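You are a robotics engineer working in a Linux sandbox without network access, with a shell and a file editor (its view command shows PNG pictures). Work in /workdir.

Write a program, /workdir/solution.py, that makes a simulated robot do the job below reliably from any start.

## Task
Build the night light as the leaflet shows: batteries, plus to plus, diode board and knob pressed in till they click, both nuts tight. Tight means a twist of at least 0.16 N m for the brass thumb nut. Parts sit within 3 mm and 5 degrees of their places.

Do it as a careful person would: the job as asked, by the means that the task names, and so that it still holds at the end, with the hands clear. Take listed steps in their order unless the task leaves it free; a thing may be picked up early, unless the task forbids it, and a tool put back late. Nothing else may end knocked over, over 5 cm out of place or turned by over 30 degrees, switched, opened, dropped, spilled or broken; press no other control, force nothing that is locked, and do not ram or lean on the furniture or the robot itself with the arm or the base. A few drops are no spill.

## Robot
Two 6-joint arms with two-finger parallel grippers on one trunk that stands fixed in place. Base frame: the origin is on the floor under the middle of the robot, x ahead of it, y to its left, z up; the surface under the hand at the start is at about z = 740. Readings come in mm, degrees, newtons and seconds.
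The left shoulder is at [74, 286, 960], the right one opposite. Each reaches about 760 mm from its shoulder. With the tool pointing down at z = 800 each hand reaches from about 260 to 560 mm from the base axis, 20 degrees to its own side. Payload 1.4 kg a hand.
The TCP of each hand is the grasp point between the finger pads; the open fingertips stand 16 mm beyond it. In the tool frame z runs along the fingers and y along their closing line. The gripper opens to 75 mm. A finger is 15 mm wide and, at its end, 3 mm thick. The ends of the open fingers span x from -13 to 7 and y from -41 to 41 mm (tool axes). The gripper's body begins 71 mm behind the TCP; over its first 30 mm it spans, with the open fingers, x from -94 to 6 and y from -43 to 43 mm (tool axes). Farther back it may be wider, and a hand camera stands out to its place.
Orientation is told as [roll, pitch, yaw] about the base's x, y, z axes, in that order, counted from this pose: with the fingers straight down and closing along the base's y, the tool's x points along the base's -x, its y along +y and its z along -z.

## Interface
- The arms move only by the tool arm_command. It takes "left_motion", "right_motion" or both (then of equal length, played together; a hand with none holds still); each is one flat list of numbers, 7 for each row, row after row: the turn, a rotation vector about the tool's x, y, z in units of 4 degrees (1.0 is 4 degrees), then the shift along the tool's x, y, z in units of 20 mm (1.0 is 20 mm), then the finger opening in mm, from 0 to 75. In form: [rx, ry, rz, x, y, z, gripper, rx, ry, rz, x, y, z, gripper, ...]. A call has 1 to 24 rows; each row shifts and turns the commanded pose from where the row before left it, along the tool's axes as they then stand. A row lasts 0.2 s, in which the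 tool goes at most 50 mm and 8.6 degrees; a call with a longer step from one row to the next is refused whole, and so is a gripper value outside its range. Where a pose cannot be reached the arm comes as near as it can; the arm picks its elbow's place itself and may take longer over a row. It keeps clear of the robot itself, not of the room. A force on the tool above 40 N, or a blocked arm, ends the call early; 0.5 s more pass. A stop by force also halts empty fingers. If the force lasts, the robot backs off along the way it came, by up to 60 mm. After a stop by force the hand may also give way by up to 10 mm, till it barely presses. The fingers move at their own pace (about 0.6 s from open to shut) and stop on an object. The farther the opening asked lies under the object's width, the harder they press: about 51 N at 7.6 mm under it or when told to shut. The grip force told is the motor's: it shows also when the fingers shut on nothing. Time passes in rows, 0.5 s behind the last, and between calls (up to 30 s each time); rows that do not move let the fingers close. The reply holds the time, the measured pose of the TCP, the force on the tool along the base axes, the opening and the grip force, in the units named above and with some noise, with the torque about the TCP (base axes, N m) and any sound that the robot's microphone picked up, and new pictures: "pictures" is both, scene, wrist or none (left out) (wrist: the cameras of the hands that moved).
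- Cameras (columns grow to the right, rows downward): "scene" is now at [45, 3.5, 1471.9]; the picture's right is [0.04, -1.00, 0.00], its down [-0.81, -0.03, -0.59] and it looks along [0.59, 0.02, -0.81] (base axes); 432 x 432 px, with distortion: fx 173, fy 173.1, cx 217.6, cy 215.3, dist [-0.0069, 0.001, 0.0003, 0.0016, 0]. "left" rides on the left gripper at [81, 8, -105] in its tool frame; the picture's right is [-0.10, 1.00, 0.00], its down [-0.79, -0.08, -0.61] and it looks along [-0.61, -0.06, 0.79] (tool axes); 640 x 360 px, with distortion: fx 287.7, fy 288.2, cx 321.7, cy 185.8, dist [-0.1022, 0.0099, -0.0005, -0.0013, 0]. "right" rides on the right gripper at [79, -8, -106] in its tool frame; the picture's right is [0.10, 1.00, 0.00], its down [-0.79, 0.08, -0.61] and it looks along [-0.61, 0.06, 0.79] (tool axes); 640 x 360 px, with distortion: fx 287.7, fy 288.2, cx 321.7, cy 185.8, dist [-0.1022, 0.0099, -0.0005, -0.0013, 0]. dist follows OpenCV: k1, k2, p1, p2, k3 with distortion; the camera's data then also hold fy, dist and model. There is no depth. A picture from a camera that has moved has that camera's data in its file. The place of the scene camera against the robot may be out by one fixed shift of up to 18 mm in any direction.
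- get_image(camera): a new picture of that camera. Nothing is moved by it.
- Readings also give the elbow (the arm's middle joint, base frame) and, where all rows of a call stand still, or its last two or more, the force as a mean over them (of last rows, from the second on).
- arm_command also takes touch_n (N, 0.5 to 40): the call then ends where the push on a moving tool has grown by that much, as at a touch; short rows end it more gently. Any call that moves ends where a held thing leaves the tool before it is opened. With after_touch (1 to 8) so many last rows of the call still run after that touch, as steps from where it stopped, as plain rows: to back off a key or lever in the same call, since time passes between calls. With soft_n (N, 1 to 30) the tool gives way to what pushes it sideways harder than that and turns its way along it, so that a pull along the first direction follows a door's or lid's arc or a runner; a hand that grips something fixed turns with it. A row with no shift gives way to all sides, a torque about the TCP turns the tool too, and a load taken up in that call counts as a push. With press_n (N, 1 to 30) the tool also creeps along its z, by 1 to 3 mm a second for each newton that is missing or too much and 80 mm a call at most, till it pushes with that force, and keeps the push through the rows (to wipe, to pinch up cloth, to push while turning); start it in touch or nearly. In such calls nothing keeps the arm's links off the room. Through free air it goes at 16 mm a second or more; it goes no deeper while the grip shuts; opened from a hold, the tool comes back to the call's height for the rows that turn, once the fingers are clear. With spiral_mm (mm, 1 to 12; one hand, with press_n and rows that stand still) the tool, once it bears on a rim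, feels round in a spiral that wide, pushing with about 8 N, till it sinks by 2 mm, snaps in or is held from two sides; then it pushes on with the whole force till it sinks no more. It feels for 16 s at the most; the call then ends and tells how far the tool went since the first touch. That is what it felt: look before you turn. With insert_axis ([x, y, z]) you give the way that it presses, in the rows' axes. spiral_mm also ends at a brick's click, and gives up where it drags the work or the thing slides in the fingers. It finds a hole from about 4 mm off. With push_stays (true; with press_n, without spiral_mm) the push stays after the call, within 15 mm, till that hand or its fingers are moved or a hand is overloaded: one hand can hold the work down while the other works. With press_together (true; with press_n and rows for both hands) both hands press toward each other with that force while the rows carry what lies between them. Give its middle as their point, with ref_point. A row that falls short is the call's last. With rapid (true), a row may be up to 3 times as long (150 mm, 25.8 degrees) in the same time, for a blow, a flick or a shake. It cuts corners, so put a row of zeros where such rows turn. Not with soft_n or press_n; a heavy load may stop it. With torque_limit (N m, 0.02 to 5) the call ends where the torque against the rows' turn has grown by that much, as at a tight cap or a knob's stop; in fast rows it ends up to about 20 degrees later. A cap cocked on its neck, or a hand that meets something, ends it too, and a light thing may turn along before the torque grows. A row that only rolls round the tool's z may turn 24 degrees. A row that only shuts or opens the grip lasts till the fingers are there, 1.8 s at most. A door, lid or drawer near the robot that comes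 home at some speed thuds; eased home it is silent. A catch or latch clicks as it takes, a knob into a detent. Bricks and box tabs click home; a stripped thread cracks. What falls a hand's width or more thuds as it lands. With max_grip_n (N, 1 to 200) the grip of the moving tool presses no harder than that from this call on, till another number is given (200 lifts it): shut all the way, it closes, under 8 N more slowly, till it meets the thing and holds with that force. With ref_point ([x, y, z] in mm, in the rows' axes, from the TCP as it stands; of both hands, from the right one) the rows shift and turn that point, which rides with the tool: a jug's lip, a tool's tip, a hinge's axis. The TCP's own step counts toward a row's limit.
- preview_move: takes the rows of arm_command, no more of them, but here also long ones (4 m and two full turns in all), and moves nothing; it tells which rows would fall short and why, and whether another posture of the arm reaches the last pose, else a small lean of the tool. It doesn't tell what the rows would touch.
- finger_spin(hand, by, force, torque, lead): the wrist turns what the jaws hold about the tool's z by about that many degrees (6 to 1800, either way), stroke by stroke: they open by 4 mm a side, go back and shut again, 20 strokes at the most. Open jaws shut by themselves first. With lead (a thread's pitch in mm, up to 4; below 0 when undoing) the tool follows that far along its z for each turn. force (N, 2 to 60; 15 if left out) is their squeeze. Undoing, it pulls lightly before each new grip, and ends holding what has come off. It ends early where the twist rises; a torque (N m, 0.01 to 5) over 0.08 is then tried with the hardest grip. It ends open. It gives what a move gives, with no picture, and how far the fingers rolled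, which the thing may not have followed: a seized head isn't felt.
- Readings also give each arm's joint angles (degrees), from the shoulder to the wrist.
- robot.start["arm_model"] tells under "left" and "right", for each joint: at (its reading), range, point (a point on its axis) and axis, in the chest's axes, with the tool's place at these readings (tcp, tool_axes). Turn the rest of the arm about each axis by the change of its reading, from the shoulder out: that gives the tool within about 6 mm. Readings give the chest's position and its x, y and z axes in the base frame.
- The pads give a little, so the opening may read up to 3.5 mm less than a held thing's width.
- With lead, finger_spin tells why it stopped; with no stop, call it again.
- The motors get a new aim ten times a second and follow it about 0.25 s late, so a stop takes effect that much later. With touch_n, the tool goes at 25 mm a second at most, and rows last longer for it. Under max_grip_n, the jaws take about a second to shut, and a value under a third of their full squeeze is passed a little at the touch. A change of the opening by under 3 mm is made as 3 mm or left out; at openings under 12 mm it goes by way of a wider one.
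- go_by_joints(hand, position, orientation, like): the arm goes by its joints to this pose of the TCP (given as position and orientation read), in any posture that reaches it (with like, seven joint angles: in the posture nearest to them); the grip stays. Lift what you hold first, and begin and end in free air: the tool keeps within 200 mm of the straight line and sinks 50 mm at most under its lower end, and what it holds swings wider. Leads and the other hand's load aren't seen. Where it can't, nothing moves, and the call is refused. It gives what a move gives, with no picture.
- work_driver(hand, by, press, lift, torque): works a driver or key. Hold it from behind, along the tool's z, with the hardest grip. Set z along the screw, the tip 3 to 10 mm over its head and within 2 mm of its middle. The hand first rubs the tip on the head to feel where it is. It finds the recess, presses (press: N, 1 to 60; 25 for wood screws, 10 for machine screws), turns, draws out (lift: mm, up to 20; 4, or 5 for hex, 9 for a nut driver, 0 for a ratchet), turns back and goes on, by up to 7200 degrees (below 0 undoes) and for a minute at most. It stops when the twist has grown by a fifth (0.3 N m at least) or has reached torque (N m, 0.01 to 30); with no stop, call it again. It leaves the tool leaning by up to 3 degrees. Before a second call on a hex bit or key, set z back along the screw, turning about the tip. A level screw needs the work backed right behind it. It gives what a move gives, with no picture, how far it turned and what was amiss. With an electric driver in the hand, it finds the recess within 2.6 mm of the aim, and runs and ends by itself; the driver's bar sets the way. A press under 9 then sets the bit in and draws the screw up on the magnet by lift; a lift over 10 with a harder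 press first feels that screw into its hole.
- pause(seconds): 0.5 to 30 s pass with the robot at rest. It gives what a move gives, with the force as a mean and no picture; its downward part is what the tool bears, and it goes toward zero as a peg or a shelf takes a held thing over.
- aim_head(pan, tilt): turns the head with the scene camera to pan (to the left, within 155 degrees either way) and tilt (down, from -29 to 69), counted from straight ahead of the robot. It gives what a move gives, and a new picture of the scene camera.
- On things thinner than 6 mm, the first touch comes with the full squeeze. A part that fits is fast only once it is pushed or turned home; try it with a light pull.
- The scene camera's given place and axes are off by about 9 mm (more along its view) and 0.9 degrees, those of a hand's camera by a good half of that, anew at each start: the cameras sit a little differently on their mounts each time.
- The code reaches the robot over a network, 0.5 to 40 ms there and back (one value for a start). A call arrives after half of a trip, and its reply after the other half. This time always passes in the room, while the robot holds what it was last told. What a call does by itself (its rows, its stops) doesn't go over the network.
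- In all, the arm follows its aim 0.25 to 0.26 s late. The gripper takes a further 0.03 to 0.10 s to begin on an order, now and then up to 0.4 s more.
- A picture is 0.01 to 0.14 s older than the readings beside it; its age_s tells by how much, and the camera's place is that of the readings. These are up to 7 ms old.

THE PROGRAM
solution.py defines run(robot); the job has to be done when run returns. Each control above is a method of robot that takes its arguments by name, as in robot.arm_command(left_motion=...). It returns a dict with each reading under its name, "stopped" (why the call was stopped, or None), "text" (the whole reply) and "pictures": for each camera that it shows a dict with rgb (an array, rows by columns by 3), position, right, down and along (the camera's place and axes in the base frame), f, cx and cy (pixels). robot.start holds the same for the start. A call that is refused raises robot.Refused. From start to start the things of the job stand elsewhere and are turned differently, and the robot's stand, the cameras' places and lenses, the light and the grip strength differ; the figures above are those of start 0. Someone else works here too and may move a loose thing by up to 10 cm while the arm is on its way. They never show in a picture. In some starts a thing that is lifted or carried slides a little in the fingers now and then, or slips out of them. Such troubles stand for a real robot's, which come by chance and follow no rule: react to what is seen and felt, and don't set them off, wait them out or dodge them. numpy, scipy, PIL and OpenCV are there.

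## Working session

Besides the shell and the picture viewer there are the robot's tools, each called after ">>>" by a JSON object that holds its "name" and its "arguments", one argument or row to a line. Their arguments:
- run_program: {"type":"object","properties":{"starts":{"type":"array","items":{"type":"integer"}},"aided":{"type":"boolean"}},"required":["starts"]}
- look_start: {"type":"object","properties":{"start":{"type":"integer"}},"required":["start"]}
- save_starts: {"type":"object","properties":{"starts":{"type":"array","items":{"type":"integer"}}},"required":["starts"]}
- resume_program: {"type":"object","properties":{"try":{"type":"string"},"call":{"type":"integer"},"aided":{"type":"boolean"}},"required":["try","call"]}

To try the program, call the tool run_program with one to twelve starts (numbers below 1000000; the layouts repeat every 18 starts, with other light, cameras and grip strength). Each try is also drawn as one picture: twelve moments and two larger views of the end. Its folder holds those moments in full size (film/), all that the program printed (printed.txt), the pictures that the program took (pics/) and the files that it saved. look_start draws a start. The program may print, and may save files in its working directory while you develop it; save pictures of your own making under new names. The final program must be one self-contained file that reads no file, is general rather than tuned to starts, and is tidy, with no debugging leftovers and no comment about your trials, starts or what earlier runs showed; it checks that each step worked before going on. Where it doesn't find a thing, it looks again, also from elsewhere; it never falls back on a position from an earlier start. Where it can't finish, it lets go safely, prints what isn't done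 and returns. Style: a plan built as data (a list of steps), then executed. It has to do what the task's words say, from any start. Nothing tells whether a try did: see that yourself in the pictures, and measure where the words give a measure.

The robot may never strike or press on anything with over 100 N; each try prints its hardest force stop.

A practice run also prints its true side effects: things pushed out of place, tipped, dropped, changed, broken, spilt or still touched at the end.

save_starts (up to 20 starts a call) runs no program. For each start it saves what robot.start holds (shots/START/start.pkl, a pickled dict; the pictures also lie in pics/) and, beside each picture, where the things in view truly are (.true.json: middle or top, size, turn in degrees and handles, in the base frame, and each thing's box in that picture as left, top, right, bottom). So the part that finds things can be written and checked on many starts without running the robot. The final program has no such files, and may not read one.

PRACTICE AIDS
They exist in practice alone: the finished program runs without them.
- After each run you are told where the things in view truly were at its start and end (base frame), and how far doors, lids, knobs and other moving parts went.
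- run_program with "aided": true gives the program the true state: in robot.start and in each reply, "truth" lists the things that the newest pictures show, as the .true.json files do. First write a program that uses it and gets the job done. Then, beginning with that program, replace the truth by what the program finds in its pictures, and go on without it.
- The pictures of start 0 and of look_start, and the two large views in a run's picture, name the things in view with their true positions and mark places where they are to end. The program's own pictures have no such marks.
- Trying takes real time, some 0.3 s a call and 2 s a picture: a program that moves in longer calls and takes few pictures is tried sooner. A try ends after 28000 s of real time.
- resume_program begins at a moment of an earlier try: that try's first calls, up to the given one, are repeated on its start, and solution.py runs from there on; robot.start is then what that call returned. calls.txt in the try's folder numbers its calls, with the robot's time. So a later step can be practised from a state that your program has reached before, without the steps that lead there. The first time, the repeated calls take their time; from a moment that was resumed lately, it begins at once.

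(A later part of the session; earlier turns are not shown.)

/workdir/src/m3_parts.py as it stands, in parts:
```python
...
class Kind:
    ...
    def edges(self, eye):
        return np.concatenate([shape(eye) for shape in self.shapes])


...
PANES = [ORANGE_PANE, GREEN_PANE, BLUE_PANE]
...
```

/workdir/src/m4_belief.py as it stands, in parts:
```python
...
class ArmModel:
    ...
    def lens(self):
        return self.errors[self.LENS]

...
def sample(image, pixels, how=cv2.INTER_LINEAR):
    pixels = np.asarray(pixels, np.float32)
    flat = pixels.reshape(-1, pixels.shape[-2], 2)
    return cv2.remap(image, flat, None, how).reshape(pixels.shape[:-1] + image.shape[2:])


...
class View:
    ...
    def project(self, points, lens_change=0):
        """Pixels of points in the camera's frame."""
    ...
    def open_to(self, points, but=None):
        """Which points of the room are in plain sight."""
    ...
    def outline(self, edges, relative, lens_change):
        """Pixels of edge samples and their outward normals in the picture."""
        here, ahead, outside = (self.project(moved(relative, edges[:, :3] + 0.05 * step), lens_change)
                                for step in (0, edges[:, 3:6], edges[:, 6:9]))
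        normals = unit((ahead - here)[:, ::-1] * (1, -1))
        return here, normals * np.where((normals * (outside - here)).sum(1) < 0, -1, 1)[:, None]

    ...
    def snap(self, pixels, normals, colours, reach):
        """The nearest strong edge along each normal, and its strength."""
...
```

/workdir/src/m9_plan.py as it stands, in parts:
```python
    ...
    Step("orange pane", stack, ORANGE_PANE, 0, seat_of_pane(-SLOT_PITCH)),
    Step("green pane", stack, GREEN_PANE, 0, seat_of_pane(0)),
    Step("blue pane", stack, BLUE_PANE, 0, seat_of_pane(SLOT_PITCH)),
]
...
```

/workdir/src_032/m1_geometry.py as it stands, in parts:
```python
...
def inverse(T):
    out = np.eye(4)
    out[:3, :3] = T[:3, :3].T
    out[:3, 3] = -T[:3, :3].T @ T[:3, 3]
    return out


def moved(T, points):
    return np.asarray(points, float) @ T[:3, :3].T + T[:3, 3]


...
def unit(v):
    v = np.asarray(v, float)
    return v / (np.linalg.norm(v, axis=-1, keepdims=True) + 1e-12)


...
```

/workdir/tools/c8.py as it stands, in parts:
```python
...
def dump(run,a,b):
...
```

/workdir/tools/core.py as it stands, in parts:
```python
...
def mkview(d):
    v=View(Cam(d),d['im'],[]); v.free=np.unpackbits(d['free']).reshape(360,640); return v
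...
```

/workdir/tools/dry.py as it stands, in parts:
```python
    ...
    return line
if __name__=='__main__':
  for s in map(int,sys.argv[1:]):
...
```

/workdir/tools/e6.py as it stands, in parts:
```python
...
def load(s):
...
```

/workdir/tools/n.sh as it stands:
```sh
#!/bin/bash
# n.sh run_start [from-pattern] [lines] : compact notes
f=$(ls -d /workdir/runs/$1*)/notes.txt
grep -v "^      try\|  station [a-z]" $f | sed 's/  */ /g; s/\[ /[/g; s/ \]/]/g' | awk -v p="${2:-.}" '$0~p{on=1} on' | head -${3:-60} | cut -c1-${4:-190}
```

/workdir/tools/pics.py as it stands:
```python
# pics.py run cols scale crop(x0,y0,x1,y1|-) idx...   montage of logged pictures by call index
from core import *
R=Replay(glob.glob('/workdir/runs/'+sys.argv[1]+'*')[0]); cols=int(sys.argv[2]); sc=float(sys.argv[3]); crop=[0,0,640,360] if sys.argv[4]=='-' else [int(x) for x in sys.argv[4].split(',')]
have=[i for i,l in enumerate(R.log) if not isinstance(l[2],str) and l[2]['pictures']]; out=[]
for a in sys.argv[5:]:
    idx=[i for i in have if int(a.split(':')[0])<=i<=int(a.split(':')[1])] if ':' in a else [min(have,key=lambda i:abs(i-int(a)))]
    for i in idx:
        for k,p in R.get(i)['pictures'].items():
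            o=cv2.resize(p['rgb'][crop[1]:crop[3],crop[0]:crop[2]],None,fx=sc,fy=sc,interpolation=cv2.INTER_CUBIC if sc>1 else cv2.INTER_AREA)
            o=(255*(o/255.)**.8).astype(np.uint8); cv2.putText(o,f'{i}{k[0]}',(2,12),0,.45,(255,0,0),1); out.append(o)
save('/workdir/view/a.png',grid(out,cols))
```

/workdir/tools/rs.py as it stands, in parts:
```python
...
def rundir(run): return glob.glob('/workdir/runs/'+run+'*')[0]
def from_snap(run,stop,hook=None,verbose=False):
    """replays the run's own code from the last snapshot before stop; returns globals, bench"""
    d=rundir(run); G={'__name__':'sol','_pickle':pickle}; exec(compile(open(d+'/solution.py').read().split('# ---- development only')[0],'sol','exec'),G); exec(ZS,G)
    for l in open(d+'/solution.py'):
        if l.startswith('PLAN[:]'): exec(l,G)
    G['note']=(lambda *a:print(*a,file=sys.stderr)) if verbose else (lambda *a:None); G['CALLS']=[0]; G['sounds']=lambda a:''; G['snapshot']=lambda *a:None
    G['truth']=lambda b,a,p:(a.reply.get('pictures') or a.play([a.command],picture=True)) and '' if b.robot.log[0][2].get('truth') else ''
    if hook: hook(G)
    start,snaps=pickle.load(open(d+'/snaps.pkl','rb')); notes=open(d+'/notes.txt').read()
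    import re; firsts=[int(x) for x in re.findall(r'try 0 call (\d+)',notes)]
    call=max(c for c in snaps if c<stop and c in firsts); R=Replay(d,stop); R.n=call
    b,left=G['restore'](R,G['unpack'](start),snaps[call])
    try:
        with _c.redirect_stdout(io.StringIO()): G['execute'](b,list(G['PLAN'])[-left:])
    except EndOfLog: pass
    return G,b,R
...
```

```bash
cd /workdir; tools/n.sh 033_start40 "== orange" 260 170 | grep -v "diode board None\|before\|base True" | head -110
```

```text
== orange pane try 0 call 236 t 366
 station 237 [325.64 75. 743. 0. 0. -90.] 4.3 12.8
 orange pane: right cost 0.0 final True gap 8.0 tool [-1.5 0. 55.78 0. -0. 180.] goal [388.58 38.14 770.07 0.01 0.02 179.89]
 [240r] pane board True 0.99/72/0.6 slip 0 
 [240r] orange pane True 0.87/33/1.5 slip 0 
 [241r] pane board True 1.00/71/0.8 slip 0 
 [241r] orange pane True 0.86/32/0.7 slip 0 
 steer 0 miss 1.52 [0. 0. 0. -0.22 -0.37 0.]
 grasp err [0.34 -0.27 0.06 -0. -0.15 -0.02]
 [245r] pane board True 0.99/74/2.2 slip 0 
 [245r] orange pane True 1.00/20/0.6 slip 0 
 in hand [-0.35 -0.13 0.59 -0.12 0.16 0.14] 3.4 [0.4, 0.6, -2.6]
 posts 11 (np.float64(0.3284055998706756), array([452.88, 211.3 , 857.38, -24.42, -6.54, -29.52]))
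 [251l] base False 0.07/4/0.8 slip 0 
 [251r] orange pane True 0.91/20/1.2 slip 0 
 [256l] orange pane True 0.83/65/1.1 slip 0.4 
 [256r] orange pane True 0.95/36/2.2 slip 0 
 after [-0.01 -0.12 -0.81 0.91 0.45 0.49]
 steer 5 miss 1.10 [0. 0.74 0. -0.04 0.28 0.01]
 [263l] orange pane True 0.85/66/0.7 slip 0.4 
 [263r] orange pane True 0.97/37/2.2 slip 0 
 after [-0.48 -0.26 -0.44 1.51 0.77 0.8]
 steer 1 miss 0.39 [0. 0.75 0. -0.03 0.05 -0.18]
 [266l] orange pane True 0.87/67/0.7 slip 0.4 
 [266r] orange pane True 0.63/24/1.4 slip 0 
 after [-0.55 -0.42 -0.45 1.86 1.11 1.7]
 steer 3 miss 0.27 [0. 0.78 0. 0. 0.07 0.11]
 [271l] orange pane True 0.86/67/0.7 slip 0.4 
 [271r] orange pane True 0.68/26/1.2 slip 0 
 after [-0.43 -0.41 -0.31 1.4 0.93 1.31]
 steer 1 miss 0.29 [0. 0.8 0. 0.02 0.04 0.32]
 hover [-1.6 -1.54 24.12] 6.116196260841505 [43. 55. 52. 67. 88. 44.] [0.03 -0.3 0.19 0.09 -0.07 0.06]
 sunk [0.37 0.11 17.12] -0.8810753978573729 [1.0, 0.5, 3.2]
 rubbed [0.84 0.34 16.42] -1.5768627446931731 [-5.1, -4.4, 1.9]
 [276l] orange pane True 0.84/65/0.8 slip 0.4 
 [276r] orange pane True 1.00/38/2.0 slip 0 
 after [-0.36 -0.43 -1.34 0.43 0.74 0.72]
 landed [0. 0.] [1.02 0.39 18.2] 0.19766960727629623 TRUE [40. -16. 74.] yaw 2.0 tilt 0 base [428.0, 24.0, 769.0] 180.0
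 [283l] orange pane True 0.86/66/0.8 slip 0.4 
 [283r] orange pane True 0.65/24/0.8 slip 0 
 after [-0.54 -0.3 -0.4 0.93 0.46 0.74]
 steer 1 miss 0.29 [0. 0.56 0. -0.02 0.02 -0.18]
 [286l] orange pane True 0.86/66/0.7 slip 0.4 
 [286r] orange pane True 1.00/38/0.9 slip 0 
 after [-0.42 -0.34 -0.76 1.01 0.53 0.56]
 steer 3 miss 0.11 [0. 0.59 0. 0.01 -0.03 -0.02]
 [291l] orange pane True 0.74/57/2.5 slip 1 
 [291r] orange pane True 0.89/34/3.6 slip 0 
 after [0.04 -1.25 -0.21 -2.06 -0.22 -1.17]
 steer 5 miss 0.74 [0. 0.31 0. 0.12 -0.01 -0.13]
 [299l] orange pane True 0.82/64/1.0 slip 0.4 
 [299r] orange pane True 0.89/34/3.0 slip 0 
 after [0.2 -0.23 -1.94 -1.41 -0.5 -1.1]
 steer 3 miss 0.41 [0. 1.33 0. -0.05 0.08 -0.]
 hover [-2.21 -2.67 28.26] 10.261210341965878 [43. 57. 48. 71. 88. 46.] [0.03 -0.27 -0.23 0.19 -0.07 0.04]
 sunk [1.28 0.13 18.79] 0.7933713454242053 [-4.7, -3.6, 3.0]
 rubbed [-0.34 -0.45 18.5] 0.5031411717912562 [-1.8, -0.2, 4.9]
 [306l] orange pane True 0.86/66/1.5 slip 0.4 
 [306r] orange pane True 1.00/38/1.9 slip 0 
 after [0.34 -0.04 -1.92 -1.42 -0.4 -0.79]
 landed [0. 0.] [1.38 0.29 18.96] 0.9636739658604512 TRUE [41. -14. 75.] yaw 0.0 tilt 2 base [428.0, 24.0, 769.0] 180.0
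 [311l] orange pane True 0.88/68/1.1 slip 0.4 
 [311r] orange pane True 1.00/38/1.3 slip 0 
 after [-0.02 0.11 -1.02 -1.38 -0.5 -1.1]
 steer 4 miss 0.25 [0. 0.29 0. -0. 0.05 -0.04]
 [319l] orange pane True 0.74/57/1.9 slip 0.4 
 [319r] orange pane True 1.00/39/2.0 slip 0 
 after [-0.01 0.11 -0.65 -1.27 -0.14 -1.11]
 steer 3 miss 0.46 [0. 0.08 0. 0. 0.12 0.01]
 [327l] orange pane True 0.82/64/1.3 slip 0.4 
 [327r] orange pane True 0.90/19/1.0 slip 0 
 after [0.03 0.15 -1.63 -0.6 -0.02 -0.65]
 steer 5 miss 2.08 [0. 0.58 0. -0.4 0.07 0.02]
 [334l] orange pane True 0.86/66/1.0 slip 0.4 
 [334r] orange pane True 0.50/19/2.1 slip 0 
 after [-0.32 0.76 -1.34 0.81 0.09 -0.2]
 steer 5 miss 0.81 [0. 0.57 0. -0.16 0.02 -0.]
 hover [0.97 -0.67 22.48] 4.481085308745904 [43. 57. 50. 69. 87. 45.] [0.03 -0.29 -0.13 -0. -0.07 0.04]
 sunk [2.35 0.7 16.93] -1.0656793563762648 [-0.6, -1.4, 3.6]
 rubbed [3.05 1.08 16.17] -1.8281766342536656 [-1.1, -1.0, 5.6]
 [343l] orange pane True 0.81/62/1.9 slip 0.4 
 [343r] orange pane True 1.00/38/3.0 slip 0 
 after [-0.13 0.11 -2.02 0.74 0.25 0.41]
 landed [1.5 0.] [4.22 0.86 17.72] -0.28270958113732547 TRUE [43. -15. 74.] yaw 0.0 tilt 1 base [428.0, 24.0, 769.0] 180.0
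 [350l] orange pane True 0.83/64/1.2 slip 0.4 
 [350r] orange pane True 0.50/19/1.3 slip 0 
 after [-0.5 -0.07 -0.66 0.67 0.44 0.56]
 steer 5 miss 0.84 [0. 0.91 0. 0.13 -0.12 0.01]
 [357l] orange pane True 0.82/63/0.8 slip 0.4 
 [357r] orange pane True 0.90/19/1.0 slip 0 
 after [-0.11 -0.13 -1.08 0.4 0.15 0.4]
 steer 5 miss 0.28 [0. 0.97 0. -0.05 -0.03 -0.1]
 [364l] orange pane True 0.84/65/0.8 slip 0.4 
 [364r] orange pane True 0.92/35/1.6 slip 0 
 after [-0.06 -0.26 -1. 0.77 0.23 0.51]
 steer 4 miss 0.48 [0. 1.04 0. 0.09 0.04 -0.01]
 [371l] orange pane True 0.83/64/0.9 slip 0.4 
 [371r] orange pane True 0.95/36/1.4 slip 0 
 after [-0.28 -0.28 -0.31 1.7 0.51 0.83]
 steer 2 miss 0.45 [0. 0.51 0. 0.09 0.01 0.04]
 hover [-2.85 -1.35 21.89] 3.89377912529217 [43. 54. 54. 65. 87. 44.] [0.03 -0.44 0.02 0.01 -0.07 0.13]
 sunk [-1.28 -0.77 17.16] -0.8366874321691711 [-1.5, -1.2, 2.6]
 rubbed [0.39 -0.57 15.72] -2.284084513147306 [-1.6, -0.8, 6.1]
 [377l] orange pane True 0.86/66/0.8 slip 0.4 
 [377r] orange pane True 1.00/37/1.4 slip 0 
 after [-0.52 -0.44 -0.87 1.01 0.73 0.91]
 landed [-1.5 0.] [0.82 -0.08 17.7] -0.301868620352181 TRUE [40. -16. 74.] yaw 1.0 tilt 1 base [428.0, 24.0, 769.0] 180.0
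 [384l] orange pane True 0.69/53/1.2 slip 0.4 
 [384r] orange pane True 0.76/29/1.8 slip 0 
 after [-0.66 -0.44 0.22 1.88 0.68 1.5]
```

```bash
cd /workdir; tools/n.sh 033_start36 "== white frame try 0" 140 170 | grep -v "diode board None\|base True" | head -90
```

```text
== white frame try 0 call 101 t 198
 station 197 [445.55 -25. 743. 0. 0. 150.] 45.5 53.5
 white frame: left cost 15.1 final False gap 8.0 tool [104.5 4.17 19.68 -15.69 -15.69 -89.] goal [408.96 319.11 756.01 0.02 -0.01 104.14]
 [105l] white frame True 0.98/334/4.9 slip 0 
 [106l] white frame True 0.99/326/3.1 slip 0 
 steer 2 miss 1.91 [0. 0. 0. 0.42 0.05 0.]
 grasp err [-8.17 -0.26 -8.73 0.04 -1.59 -0.15]
TROUBLE call 113: the fingers have not closed on the white frame
== white frame try 1 call 113 t 221
 found white frame True [578.8 424.14 750.53 -8.22 8.21 -62.41] [1101. 24.]
 station 197 [445.55 -25. 743. 0. 0. 150.] 47.6 54.8
 white frame: left cost 15.1 final False gap 8.0 tool [-104.5 -4.17 19.68 15.69 -15.69 89.] goal [408.69 318.94 756.01 0. 0.02 -75.83]
 [125l] white frame True 0.99/345/2.1 slip 0 
 [126l] white frame True 0.98/317/1.2 slip 0 
 steer 0 miss 1.16 [0. 0. 0. -0.25 0.08 0.]
 grasp err [-0.79 -0.71 -2.26 0.06 -0.2 0.04]
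 before [1.47 -0. 3.06 -0.01 0.22 -0.]
 [132l] white frame True 0.95/262/1.4 slip 0 
 in hand [0.14 0.07 3.04 0.03 0.19 -0.03] 23.8 [4.5, 2.8, -0.4]
 before [0.14 0.07 3.04 0.03 0.19 -0.03]
 [134l] white frame True 0.85/234/1.1 slip 0 
 [139l] white frame True 0.98/334/1.3 slip 0 
 white frame: left cost 1.4 final True gap 8.0 tool [-53.5 0. 18.3 0. 0. 0.] goal [396.63 27.1 768.06 -0. -0. -89.68]
 [141l] white frame True 0.96/260/2.5 slip 0 
 [142l] white frame True 0.87/209/0.7 slip 1 
 steer 0 miss 2.51 [0. 0. 0. 0.01 0.79 0.]
 grasp err [-1.45 -1.24 0.86 -0.05 0.23 0.4]
 before [1.44 0.01 -0.07 0.03 -0.29 0.]
 [146l] white frame True 0.68/113/2.0 slip 0 
 in hand [1.12 -0.52 -0.82 -1.25 -1.69 -0.3] 57.1 [0.4, 0.8, -2.8]
 posts 46 (np.float64(0.9697836652769168), array([304.91, -63.44, 838.66, 15.61, -20.35, -44.27]))
 [151r] base False 0.15/11/1.5 slip 0 
 before [1.12 -0.52 -0.82 -1.25 -1.69 -0.3]
 [151l] white frame True 0.89/160/4.7 slip 0 
 before [1.12 -0.52 -0.82 -1.25 -1.7 -0.3]
 [154r] white frame False None 0.39/90/5.5
 [154l] white frame True 0.98/177/1.7 slip 0.25 
 steer 5 miss 0.52 [0. 0.47 0. -0.08 0.11 -0.01]
 before [1.09 -0.46 0.65 -1.67 0.28 -0.74]
 [161r] white frame False None 0.61/139/5.5
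 [161l] white frame True 0.94/171/1.2 slip 0 
 steer 2 miss 0.44 [0. 0.46 0. -0.02 0.12 0.04]
 before [1.08 -0.46 0.67 -1.67 0.28 -0.74]
 [165r] white frame False None 0.51/90/5.4
 [165l] white frame True 0.93/169/1.3 slip 0 
 steer 0 miss 0.43 [0. 0.45 0. 0.08 0.03 0.03]
 hover [1.17 1.17 30.58] 3.1278478198609 [39. 39. 88. 48. 88. -51.] [-0.2 -0.28 -0.34 0.15 -0.16 -0.09]
 sunk [1.18 0.98 28.42] 0.9700653236330901 [-3.0, 0.8, 1.7]
 rubbed [1.4 0.34 26.33] -1.1219501965064218 [-2.6, 1.1, 3.9]
 before [1.07 -0.46 0.67 -1.67 0.27 -0.74]
 [169r] white frame False 0.55/113/1.4 slip 0.4 
 [169l] white frame True 0.97/175/1.7 slip 0 
 landed [0. 0.] [1.78 0.56 26.83] -0.6204267248350597 TRUE [2. 0. 58.] yaw -180.0 tilt 0 base [398.0, 27.0, 769.0] -90.0
 before [1.07 -0.46 0.68 -1.67 0.27 -0.74]
 [173r] white frame False 0.42/66/3.0 slip 1 
 [173l] white frame True 0.85/154/2.3 slip 0 
 steer 5 miss 0.72 [0. 0.52 0. 0.15 -0.02 0.04]
 before [1.06 -0.46 0.68 -1.67 0.27 -0.74]
 [180r] white frame False 0.38/66/3.2 slip 1 
 [180l] white frame True 0.98/178/1.7 slip 0 
 steer 3 miss 0.21 [0. 0.55 0. 0.01 0.06 -0.02]
 before [1.06 -0.46 0.69 -1.67 0.27 -0.74]
 [185r] white frame False 0.36/59/3.1 slip 1 
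 [185l] white frame True 0.88/160/2.1 slip 0 
 steer 3 miss 0.46 [0. 0.55 0. 0.07 -0.06 -0.05]
 before [1.06 -0.46 0.69 -1.67 0.27 -0.74]
 [190r] white frame False 0.36/63/2.5 slip 1 
 [190l] white frame True 0.98/177/1.7 slip 0 
 steer 3 miss 0.44 [0. 0.55 0. 0.08 -0.04 0.02]
 hover [1.17 1.53 31.27] 3.824775601054167 [39. 39. 87. 49. 87. -51.] [-0.2 -0.28 -0.34 0.15 -0.16 -0.09]
 sunk [0.13 -0.49 26.52] -0.9278562183350267 [-1.2, 0.8, 2.1]
 rubbed [0.53 -0.99 25.75] -1.6954328222285575 [-1.4, 1.3, 3.5]
 before [1.05 -0.46 0.69 -1.67 0.26 -0.74]
 [197r] white frame False 0.47/68/3.9 slip 1 
 [197l] white frame True 0.94/171/2.1 slip 0 
 landed [0. 0.] [1.46 -0.29 26.57] -0.8766840295443252 TRUE [2. -1. 58.] yaw -180.0 tilt 0 base [398.0, 27.0, 769.0] -90.0
 before [1.05 -0.46 0.69 -1.67 0.26 -0.74]
 [202r] white frame False 0.51/95/3.8 slip 1 
 [202l] white frame True 0.96/173/2.4 slip 0 
 steer 5 miss 1.96 [0. 0.15 0. -0.37 -0.29 -0.04]
 before [1.04 -0.46 0.7 -1.67 0.26 -0.74]
 [212r] white frame True 0.71/125/4.7 slip 0.4 
 [212l] white frame False None 0.50/80/8.3
 after [1.29 0.49 -10.25 1.47 -0.6 -1.11]
 steer 2 miss 0.33 [0. 2.68 0. -0.02 -0.1 0.02]
 before [1.29 0.48 -10.15 1.46 -0.64 -1.11]
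 [219r] white frame False 0.27/43/1.7 slip 0.4 
 [219l] white frame True 0.99/180/2.2 slip 1 
 steer 5 miss 0.80 [0. 0.19 0. 0.16 0.02 -0.06]
 before [1.06 -0.51 0.68 -2.01 0.04 -0.56]
```

```bash
cd /workdir; cat tools/ovl.py; python3 tools/pics.py 033_start40 3 2.6 240,60,400,230 333 342 349 356 363 370
```

```text
# ovl.py run cols scale crop|- call... : replays the run's own solution and draws the belief after the looks at these calls
from rs import *
run,cols,sc=sys.argv[1],int(sys.argv[2]),float(sys.argv[3]); crop=None if sys.argv[4]=='-' else [int(x) for x in sys.argv[4].split(',')]
calls=[int(a) for a in sys.argv[5:]]; ims={}
def hook(G):
    tr=G['View'].track
    def track(v,thing,*a,**k):
        r=tr(v,thing,*a,**k); n=v.source.robot.n
        if n in calls:
            o=overlay(v,[t for t in v.things if t.known],sc,crop); cv2.putText(o,str(n),(2,12),0,.45,(255,0,0),1); ims[n]=o
        return r
    G['View'].track=track
for n in sorted(calls)[::-1]:
    if n not in ims: from_snap(run,n,hook)
save('/workdir/view/a.png',grid([ims[n] for n in calls if n in ims],cols))
```

View /workdir/view/a.png

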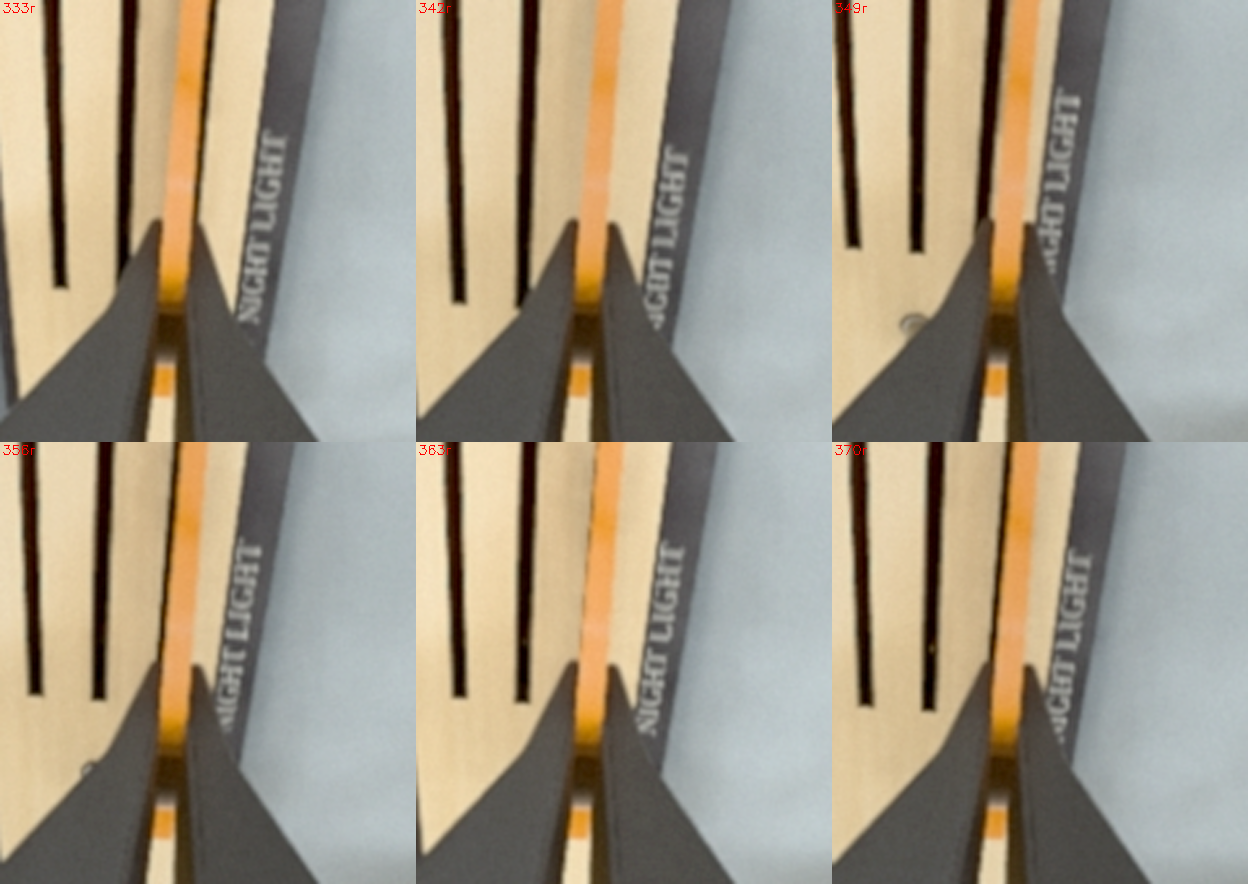

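```bash
cd /workdir; cat > tools/v1.py <<'E'
# collects in-hand pane looks
from rs import *
import re
out=[]
for run in sys.argv[2:]:
    notes=open(rundir(run)+'/notes.txt').read()
    cs=[int(x) for x in re.findall(r'== \w+ pane try 0 call (\d+)',notes)]; ends=cs[1:]+[cs[-1]+300]
    for c,e in zip(cs,ends):
        looks=[]
        def hook(G):
            tr=G['View'].track
            def track(v,thing,*a,**k):
                r=tr(v,thing,*a,**k)
                if thing.kind in G['PANES'] and thing.holder is v.source:
                    base=v.things[0]
                    looks.append(dict(n=v.source.robot.n,name=thing.name,im=v.picture,free=np.packbits(v.free),lens=v.source.lens.copy(),rel=inverse(v.source.camera)@thing.pose,eye=v.source.eye,base=inverse(v.source.camera)@base.pose,gap=(inverse(base.pose)@thing.pose)[2,3]-44.55))
                return r
            G['View'].track=track
        try: from_snap(run,e-1,hook)
        except Exception as x: print(run,c,repr(x))
        out.append((run,looks)); print(run,c,len(looks),flush=True)
pickle.dump(out,open(sys.argv[1],'wb'))
E
(python3 tools/v1.py fits/pl1.pkl 032_start31 032_start40 032_start45 033_start36 & python3 tools/v1.py fits/pl2.pkl 032_start36 032_start43 032_start107 033_start40; wait) 2>&1 | tail -30
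```

```text
032_start31 528 8
032_start36 668 8
032_start31 561 13
032_start31 645 8
032_start36 727 11
032_start40 699 28
032_start36 796 51
032_start43 685 8
032_start40 849 34
032_start43 733 23
032_start43 891 8
032_start40 1044 48
032_start45 585 8
032_start107 639 77
032_start45 624 8
032_start107 1054 8
032_start107 1086 8
032_start45 664 8
033_start36 301 8
033_start40 236 28
033_start40 423 18
033_start36 346 11
033_start40 549 8
033_start36 432 8
```

```bash
cd /workdir; cat > tools/v2.py <<'E'
from core import *
D=pickle.load(open('fits/pl1.pkl','rb'))+pickle.load(open('fits/pl2.pkl','rb'))
K={k.name:k for k in PANES}
NEW={'orange pane':(1,-0.7,-0.45),'green pane':(-0.75,1,-0.2),'blue pane':(-0.65,0,1)}
def meas(d,ref,col):
    v=mkview(dict(d,rel=ref['rel'],lens=ref['lens'])); e=K[d['name']].edges(inverse(ref['rel'])[:3,3])
    e=e[v.open_to(e[:,:3])]; e=e[abs(e[:,7])>.5]
    px,n=v.outline(e,ref['rel'],0); c=e[:,9:] if col is None else np.tile(unit(col),(len(e),1))
    t,s=v.snap(px,n,c,3); o=((t-px)*n).sum(1); mm=moved(ref['rel'],e[:,:3])[:,2]/288; o=o*mm
    L=e[:,7]>0
    return [np.median(o[m&(s>1.5)]) if (m&(s>1.5)).sum()>3 else np.nan for m in (L,~L)]+[np.median(s),len(e)], v, px, n
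if __name__=='__main__':
  for run,looks in D:
    ref=looks[1]; row=[]
    for col in (None,NEW[ref['name']]):
        M=np.array([meas(d,ref,col)[0] for d in looks[1:]]); c=(M[:,0]-M[:,1])/2; w=M[:,0]+M[:,1]
        row.append(f"c {np.nanmedian(c):5.2f} sd {np.nanstd(c):.2f} w {np.nanmedian(w):5.2f} sd {np.nanstd(w):.2f} nan {np.isnan(c).sum():2d} s {np.median(M[:,2]):4.1f}")
    _,v,px,n=meas(ref,ref,None); ins=np.median(sample(v.rgb,(px-3*n)[None])[0],0) if len(px) else 0
    wood=np.median(sample(v.rgb,v.project(moved(ref['base'],np.array([[[x,y,44.55] for x in range(0,80,8) for y in (-24,24,-8,8)]]))))[0],0)
    print(run[-7:],ref['name'][:3],len(looks),len(px),' | '.join(row),ins,wood)
E
python3 tools/v2.py 2>&1 | grep -v Warn
```

```text
Traceback (most recent call last):
  File "/workdir/tools/v2.py", line 16, in <module>
    M=np.array([meas(d,ref,col)[0] for d in looks[1:]]); c=(M[:,0]-M[:,1])/2; w=M[:,0]+M[:,1]
                ~~~~^^^^^^^^^^^
  File "/workdir/tools/v2.py", line 9, in meas
    t,s=v.snap(px,n,c,3); o=((t-px)*n).sum(1); mm=moved(ref['rel'],e[:,:3])[:,2]/288; o=o*mm
        ~~~~~~^^^^^^^^^^
  File "/workdir/src/m4_belief.py", line 336, in snap
    slope = self.contrast(pixels[:, None] + normals[:, None] * offsets[:, None],
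  File "/workdir/src/m4_belief.py", line 315, in contrast
    return -sum((sample(slope, pixels, how) * colours).sum(-1) * normals[..., k] for k, slope in enumerate(self.slopes))
            ~~~^^^^^^^^^^^^^^^^^^^^^^^^^^^^^^^^^^^^^^^^^^^^^^^^^^^^^^^^^^^^^^^^^^^^^^^^^^^^^^^^^^^^^^^^^^^^^^^^^^^^^^^^^
  File "/workdir/src/m4_belief.py", line 315, in <genexpr>
    return -sum((sample(slope, pixels, how) * colours).sum(-1) * normals[..., k] for k, slope in enumerate(self.slopes))
                 ~~~~~~^^^^^^^^^^^^^^^^^^^^
  File "/workdir/src/m4_belief.py", line 212, in sample
    return cv2.remap(image, flat, None, how).reshape(pixels.shape[:-1] + image.shape[2:])
           ~~~~~~~~~^^^^^^^^^^^^^^^^^^^^^^^^
cv2.error: OpenCV(4.12.0) /io/opencv/modules/imgproc/src/imgwarp.cpp:1703: error: (-215:Assertion failed) !_map1.empty() in function 'remap'
```

```bash
cd /workdir; sed -i 's/; e=e\[abs(e\[:,7\])>.5\]/; e=e[abs(e[:,1])>1.9]/; s/L=e\[:,7\]>0/L=e[:,1]>0/' tools/v2.py; python3 tools/v2.py 2>&1 | grep -v "Warn\|return\|^  "
```

```text
start31 ora 8 33 c  0.01 sd 0.20 w  0.26 sd 0.40 nan  0 s 15.0 | c -0.05 sd 0.21 w  0.38 sd 0.44 nan  0 s 14.3 [212. 125.  62.] [216.  179.5 137.5]
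start31 gre 13 51 c -0.02 sd 0.11 w  0.14 sd 0.21 nan  0 s 22.9 | c -0.03 sd 0.10 w  0.12 sd 0.19 nan  0 s 11.3 [ 60. 118.  48.] [206. 165. 122.]
start31 blu 8 67 c -0.00 sd 0.52 w  0.04 sd 1.02 nan  0 s 31.2 | c  0.12 sd 0.26 w -0.05 sd 0.57 nan  0 s 24.8 [ 58.  78. 163.] [200.  168.5 145. ]
start40 ora 28 16 c   nan sd nan w   nan sd nan nan 27 s 30.3 | c   nan sd nan w   nan sd nan nan 27 s 20.0 [220.5 135.5  27.5] [242. 221. 184.]
start40 gre 34 31 c   nan sd nan w   nan sd nan nan 33 s 46.9 | c   nan sd nan w   nan sd nan nan 33 s 16.3 [ 48. 142.  51.] [229.5 200.5 152.5]
start40 blu 48 36 c   nan sd nan w   nan sd nan nan 47 s 38.2 | c   nan sd nan w   nan sd nan nan 47 s 16.0 [ 60.5  94.  162. ] [166. 139. 110.]
start45 ora 8 34 c -0.25 sd 0.26 w -0.09 sd 0.52 nan  0 s 21.5 | c -0.23 sd 0.25 w -0.03 sd 0.50 nan  0 s 17.0 [191.5 100.5  22. ] [213.5 179.  132.5]
start45 gre 8 50 c -0.80 sd 0.49 w -0.54 sd 0.98 nan  0 s 34.1 | c -0.82 sd 0.17 w -0.58 sd 0.39 nan  1 s 11.7 [ 63.5 134.   53.5] [212.5 180.5 135. ]
start45 blu 8 68 c -0.04 sd 0.14 w -0.41 sd 0.29 nan  0 s 30.9 | c -0.11 sd 0.12 w -0.42 sd 0.29 nan  0 s 21.4 [ 48.  78. 144.] [158.5 144.  114.5]
start36 ora 8 34 c  0.04 sd 0.27 w -0.24 sd 0.49 nan  0 s 15.2 | c  0.06 sd 0.27 w -0.16 sd 0.51 nan  0 s 12.7 [190.  118.5  54.5] [194.5 153.5 109. ]
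start36 gre 11 50 c  0.09 sd 0.19 w  0.22 sd 0.36 nan  0 s 25.9 | c  0.06 sd 0.21 w  0.04 sd 0.41 nan  0 s 10.1 [ 71.  122.5  51. ] [204.  165.5 124.5]
start36 blu 8 65 c  0.05 sd 0.09 w -0.40 sd 0.42 nan  0 s 24.7 | c  0.20 sd 0.08 w -1.02 sd 0.13 nan  0 s 20.0 [ 88. 115. 159.] [169.5 138.  147.5]
start36 ora 8 34 c -0.54 sd 0.28 w -1.08 sd 0.55 nan  1 s 15.2 | c -0.51 sd 0.17 w -0.94 sd 0.33 nan  1 s 12.6 [193.5 113.5  28.5] [214.5 167.  117.5]
start36 gre 11 56 c -0.07 sd 0.19 w  0.04 sd 0.33 nan  0 s 27.8 | c -0.07 sd 0.21 w -0.11 sd 0.38 nan  0 s 11.6 [ 62.5 123.   54. ] [201.  165.5 121. ]
start36 blu 51 63 c  0.17 sd 0.25 w  0.06 sd 0.73 nan  0 s 24.2 | c  0.16 sd 0.18 w -0.12 sd 0.50 nan  0 s 21.7 [ 92. 126. 175.] [187.5 151.5 125. ]
start43 ora 8 49 c -0.11 sd 0.31 w  0.07 sd 0.71 nan  0 s 18.9 | c -0.13 sd 0.30 w  0.10 sd 0.72 nan  0 s 14.2 [203. 112.  16.] [238.5 188.  134.5]
start43 gre 23 59 c  0.12 sd 0.29 w -0.06 sd 0.56 nan  0 s 21.5 | c  0.16 sd 0.20 w -0.06 sd 0.40 nan  0 s 10.6 [ 42. 113.  32.] [201.5 160.  112. ]
start43 blu 8 55 c  0.06 sd 0.07 w -0.21 sd 0.14 nan  0 s 26.6 | c  0.12 sd 0.07 w  0.02 sd 0.16 nan  0 s 14.2 [ 65.  86. 121.] [0. 0. 0.]
tart107 ora 77 35 c -0.05 sd 0.11 w  0.08 sd 0.26 nan  0 s 20.2 | c -0.07 sd 0.04 w -0.00 sd 0.12 nan  0 s 17.6 [231. 125.  13.] [243.5 199.  145.5]
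tart107 gre 8 50 c  0.05 sd 0.06 w -0.09 sd 0.10 nan  0 s 39.3 | c  0.19 sd 0.06 w -0.51 sd 0.16 nan  0 s 19.8 [ 41. 134.  43.] [245.5 199.  140.5]
tart107 blu 8 64 c  0.12 sd 0.17 w  0.26 sd 0.38 nan  0 s 36.4 | c  0.24 sd 0.22 w -0.12 sd 0.46 nan  0 s 22.1 [ 49.  88. 155.] [202. 156. 124.]
start40 ora 28 18 c   nan sd nan w   nan sd nan nan 27 s 15.9 | c   nan sd nan w   nan sd nan nan 27 s 12.4 [234.  163.  102.5] [234.  208.  163.5]
start40 gre 18 33 c   nan sd nan w   nan sd nan nan 17 s 32.1 | c   nan sd nan w   nan sd nan nan 17 s 23.4 [ 38. 192.  91.] [219.  192.  143.5]
start40 blu 8 35 c   nan sd nan w   nan sd nan nan  7 s 39.5 | c   nan sd nan w   nan sd nan nan  7 s 34.5 [ 69. 128. 226.] [211.  181.5 130.5]
```

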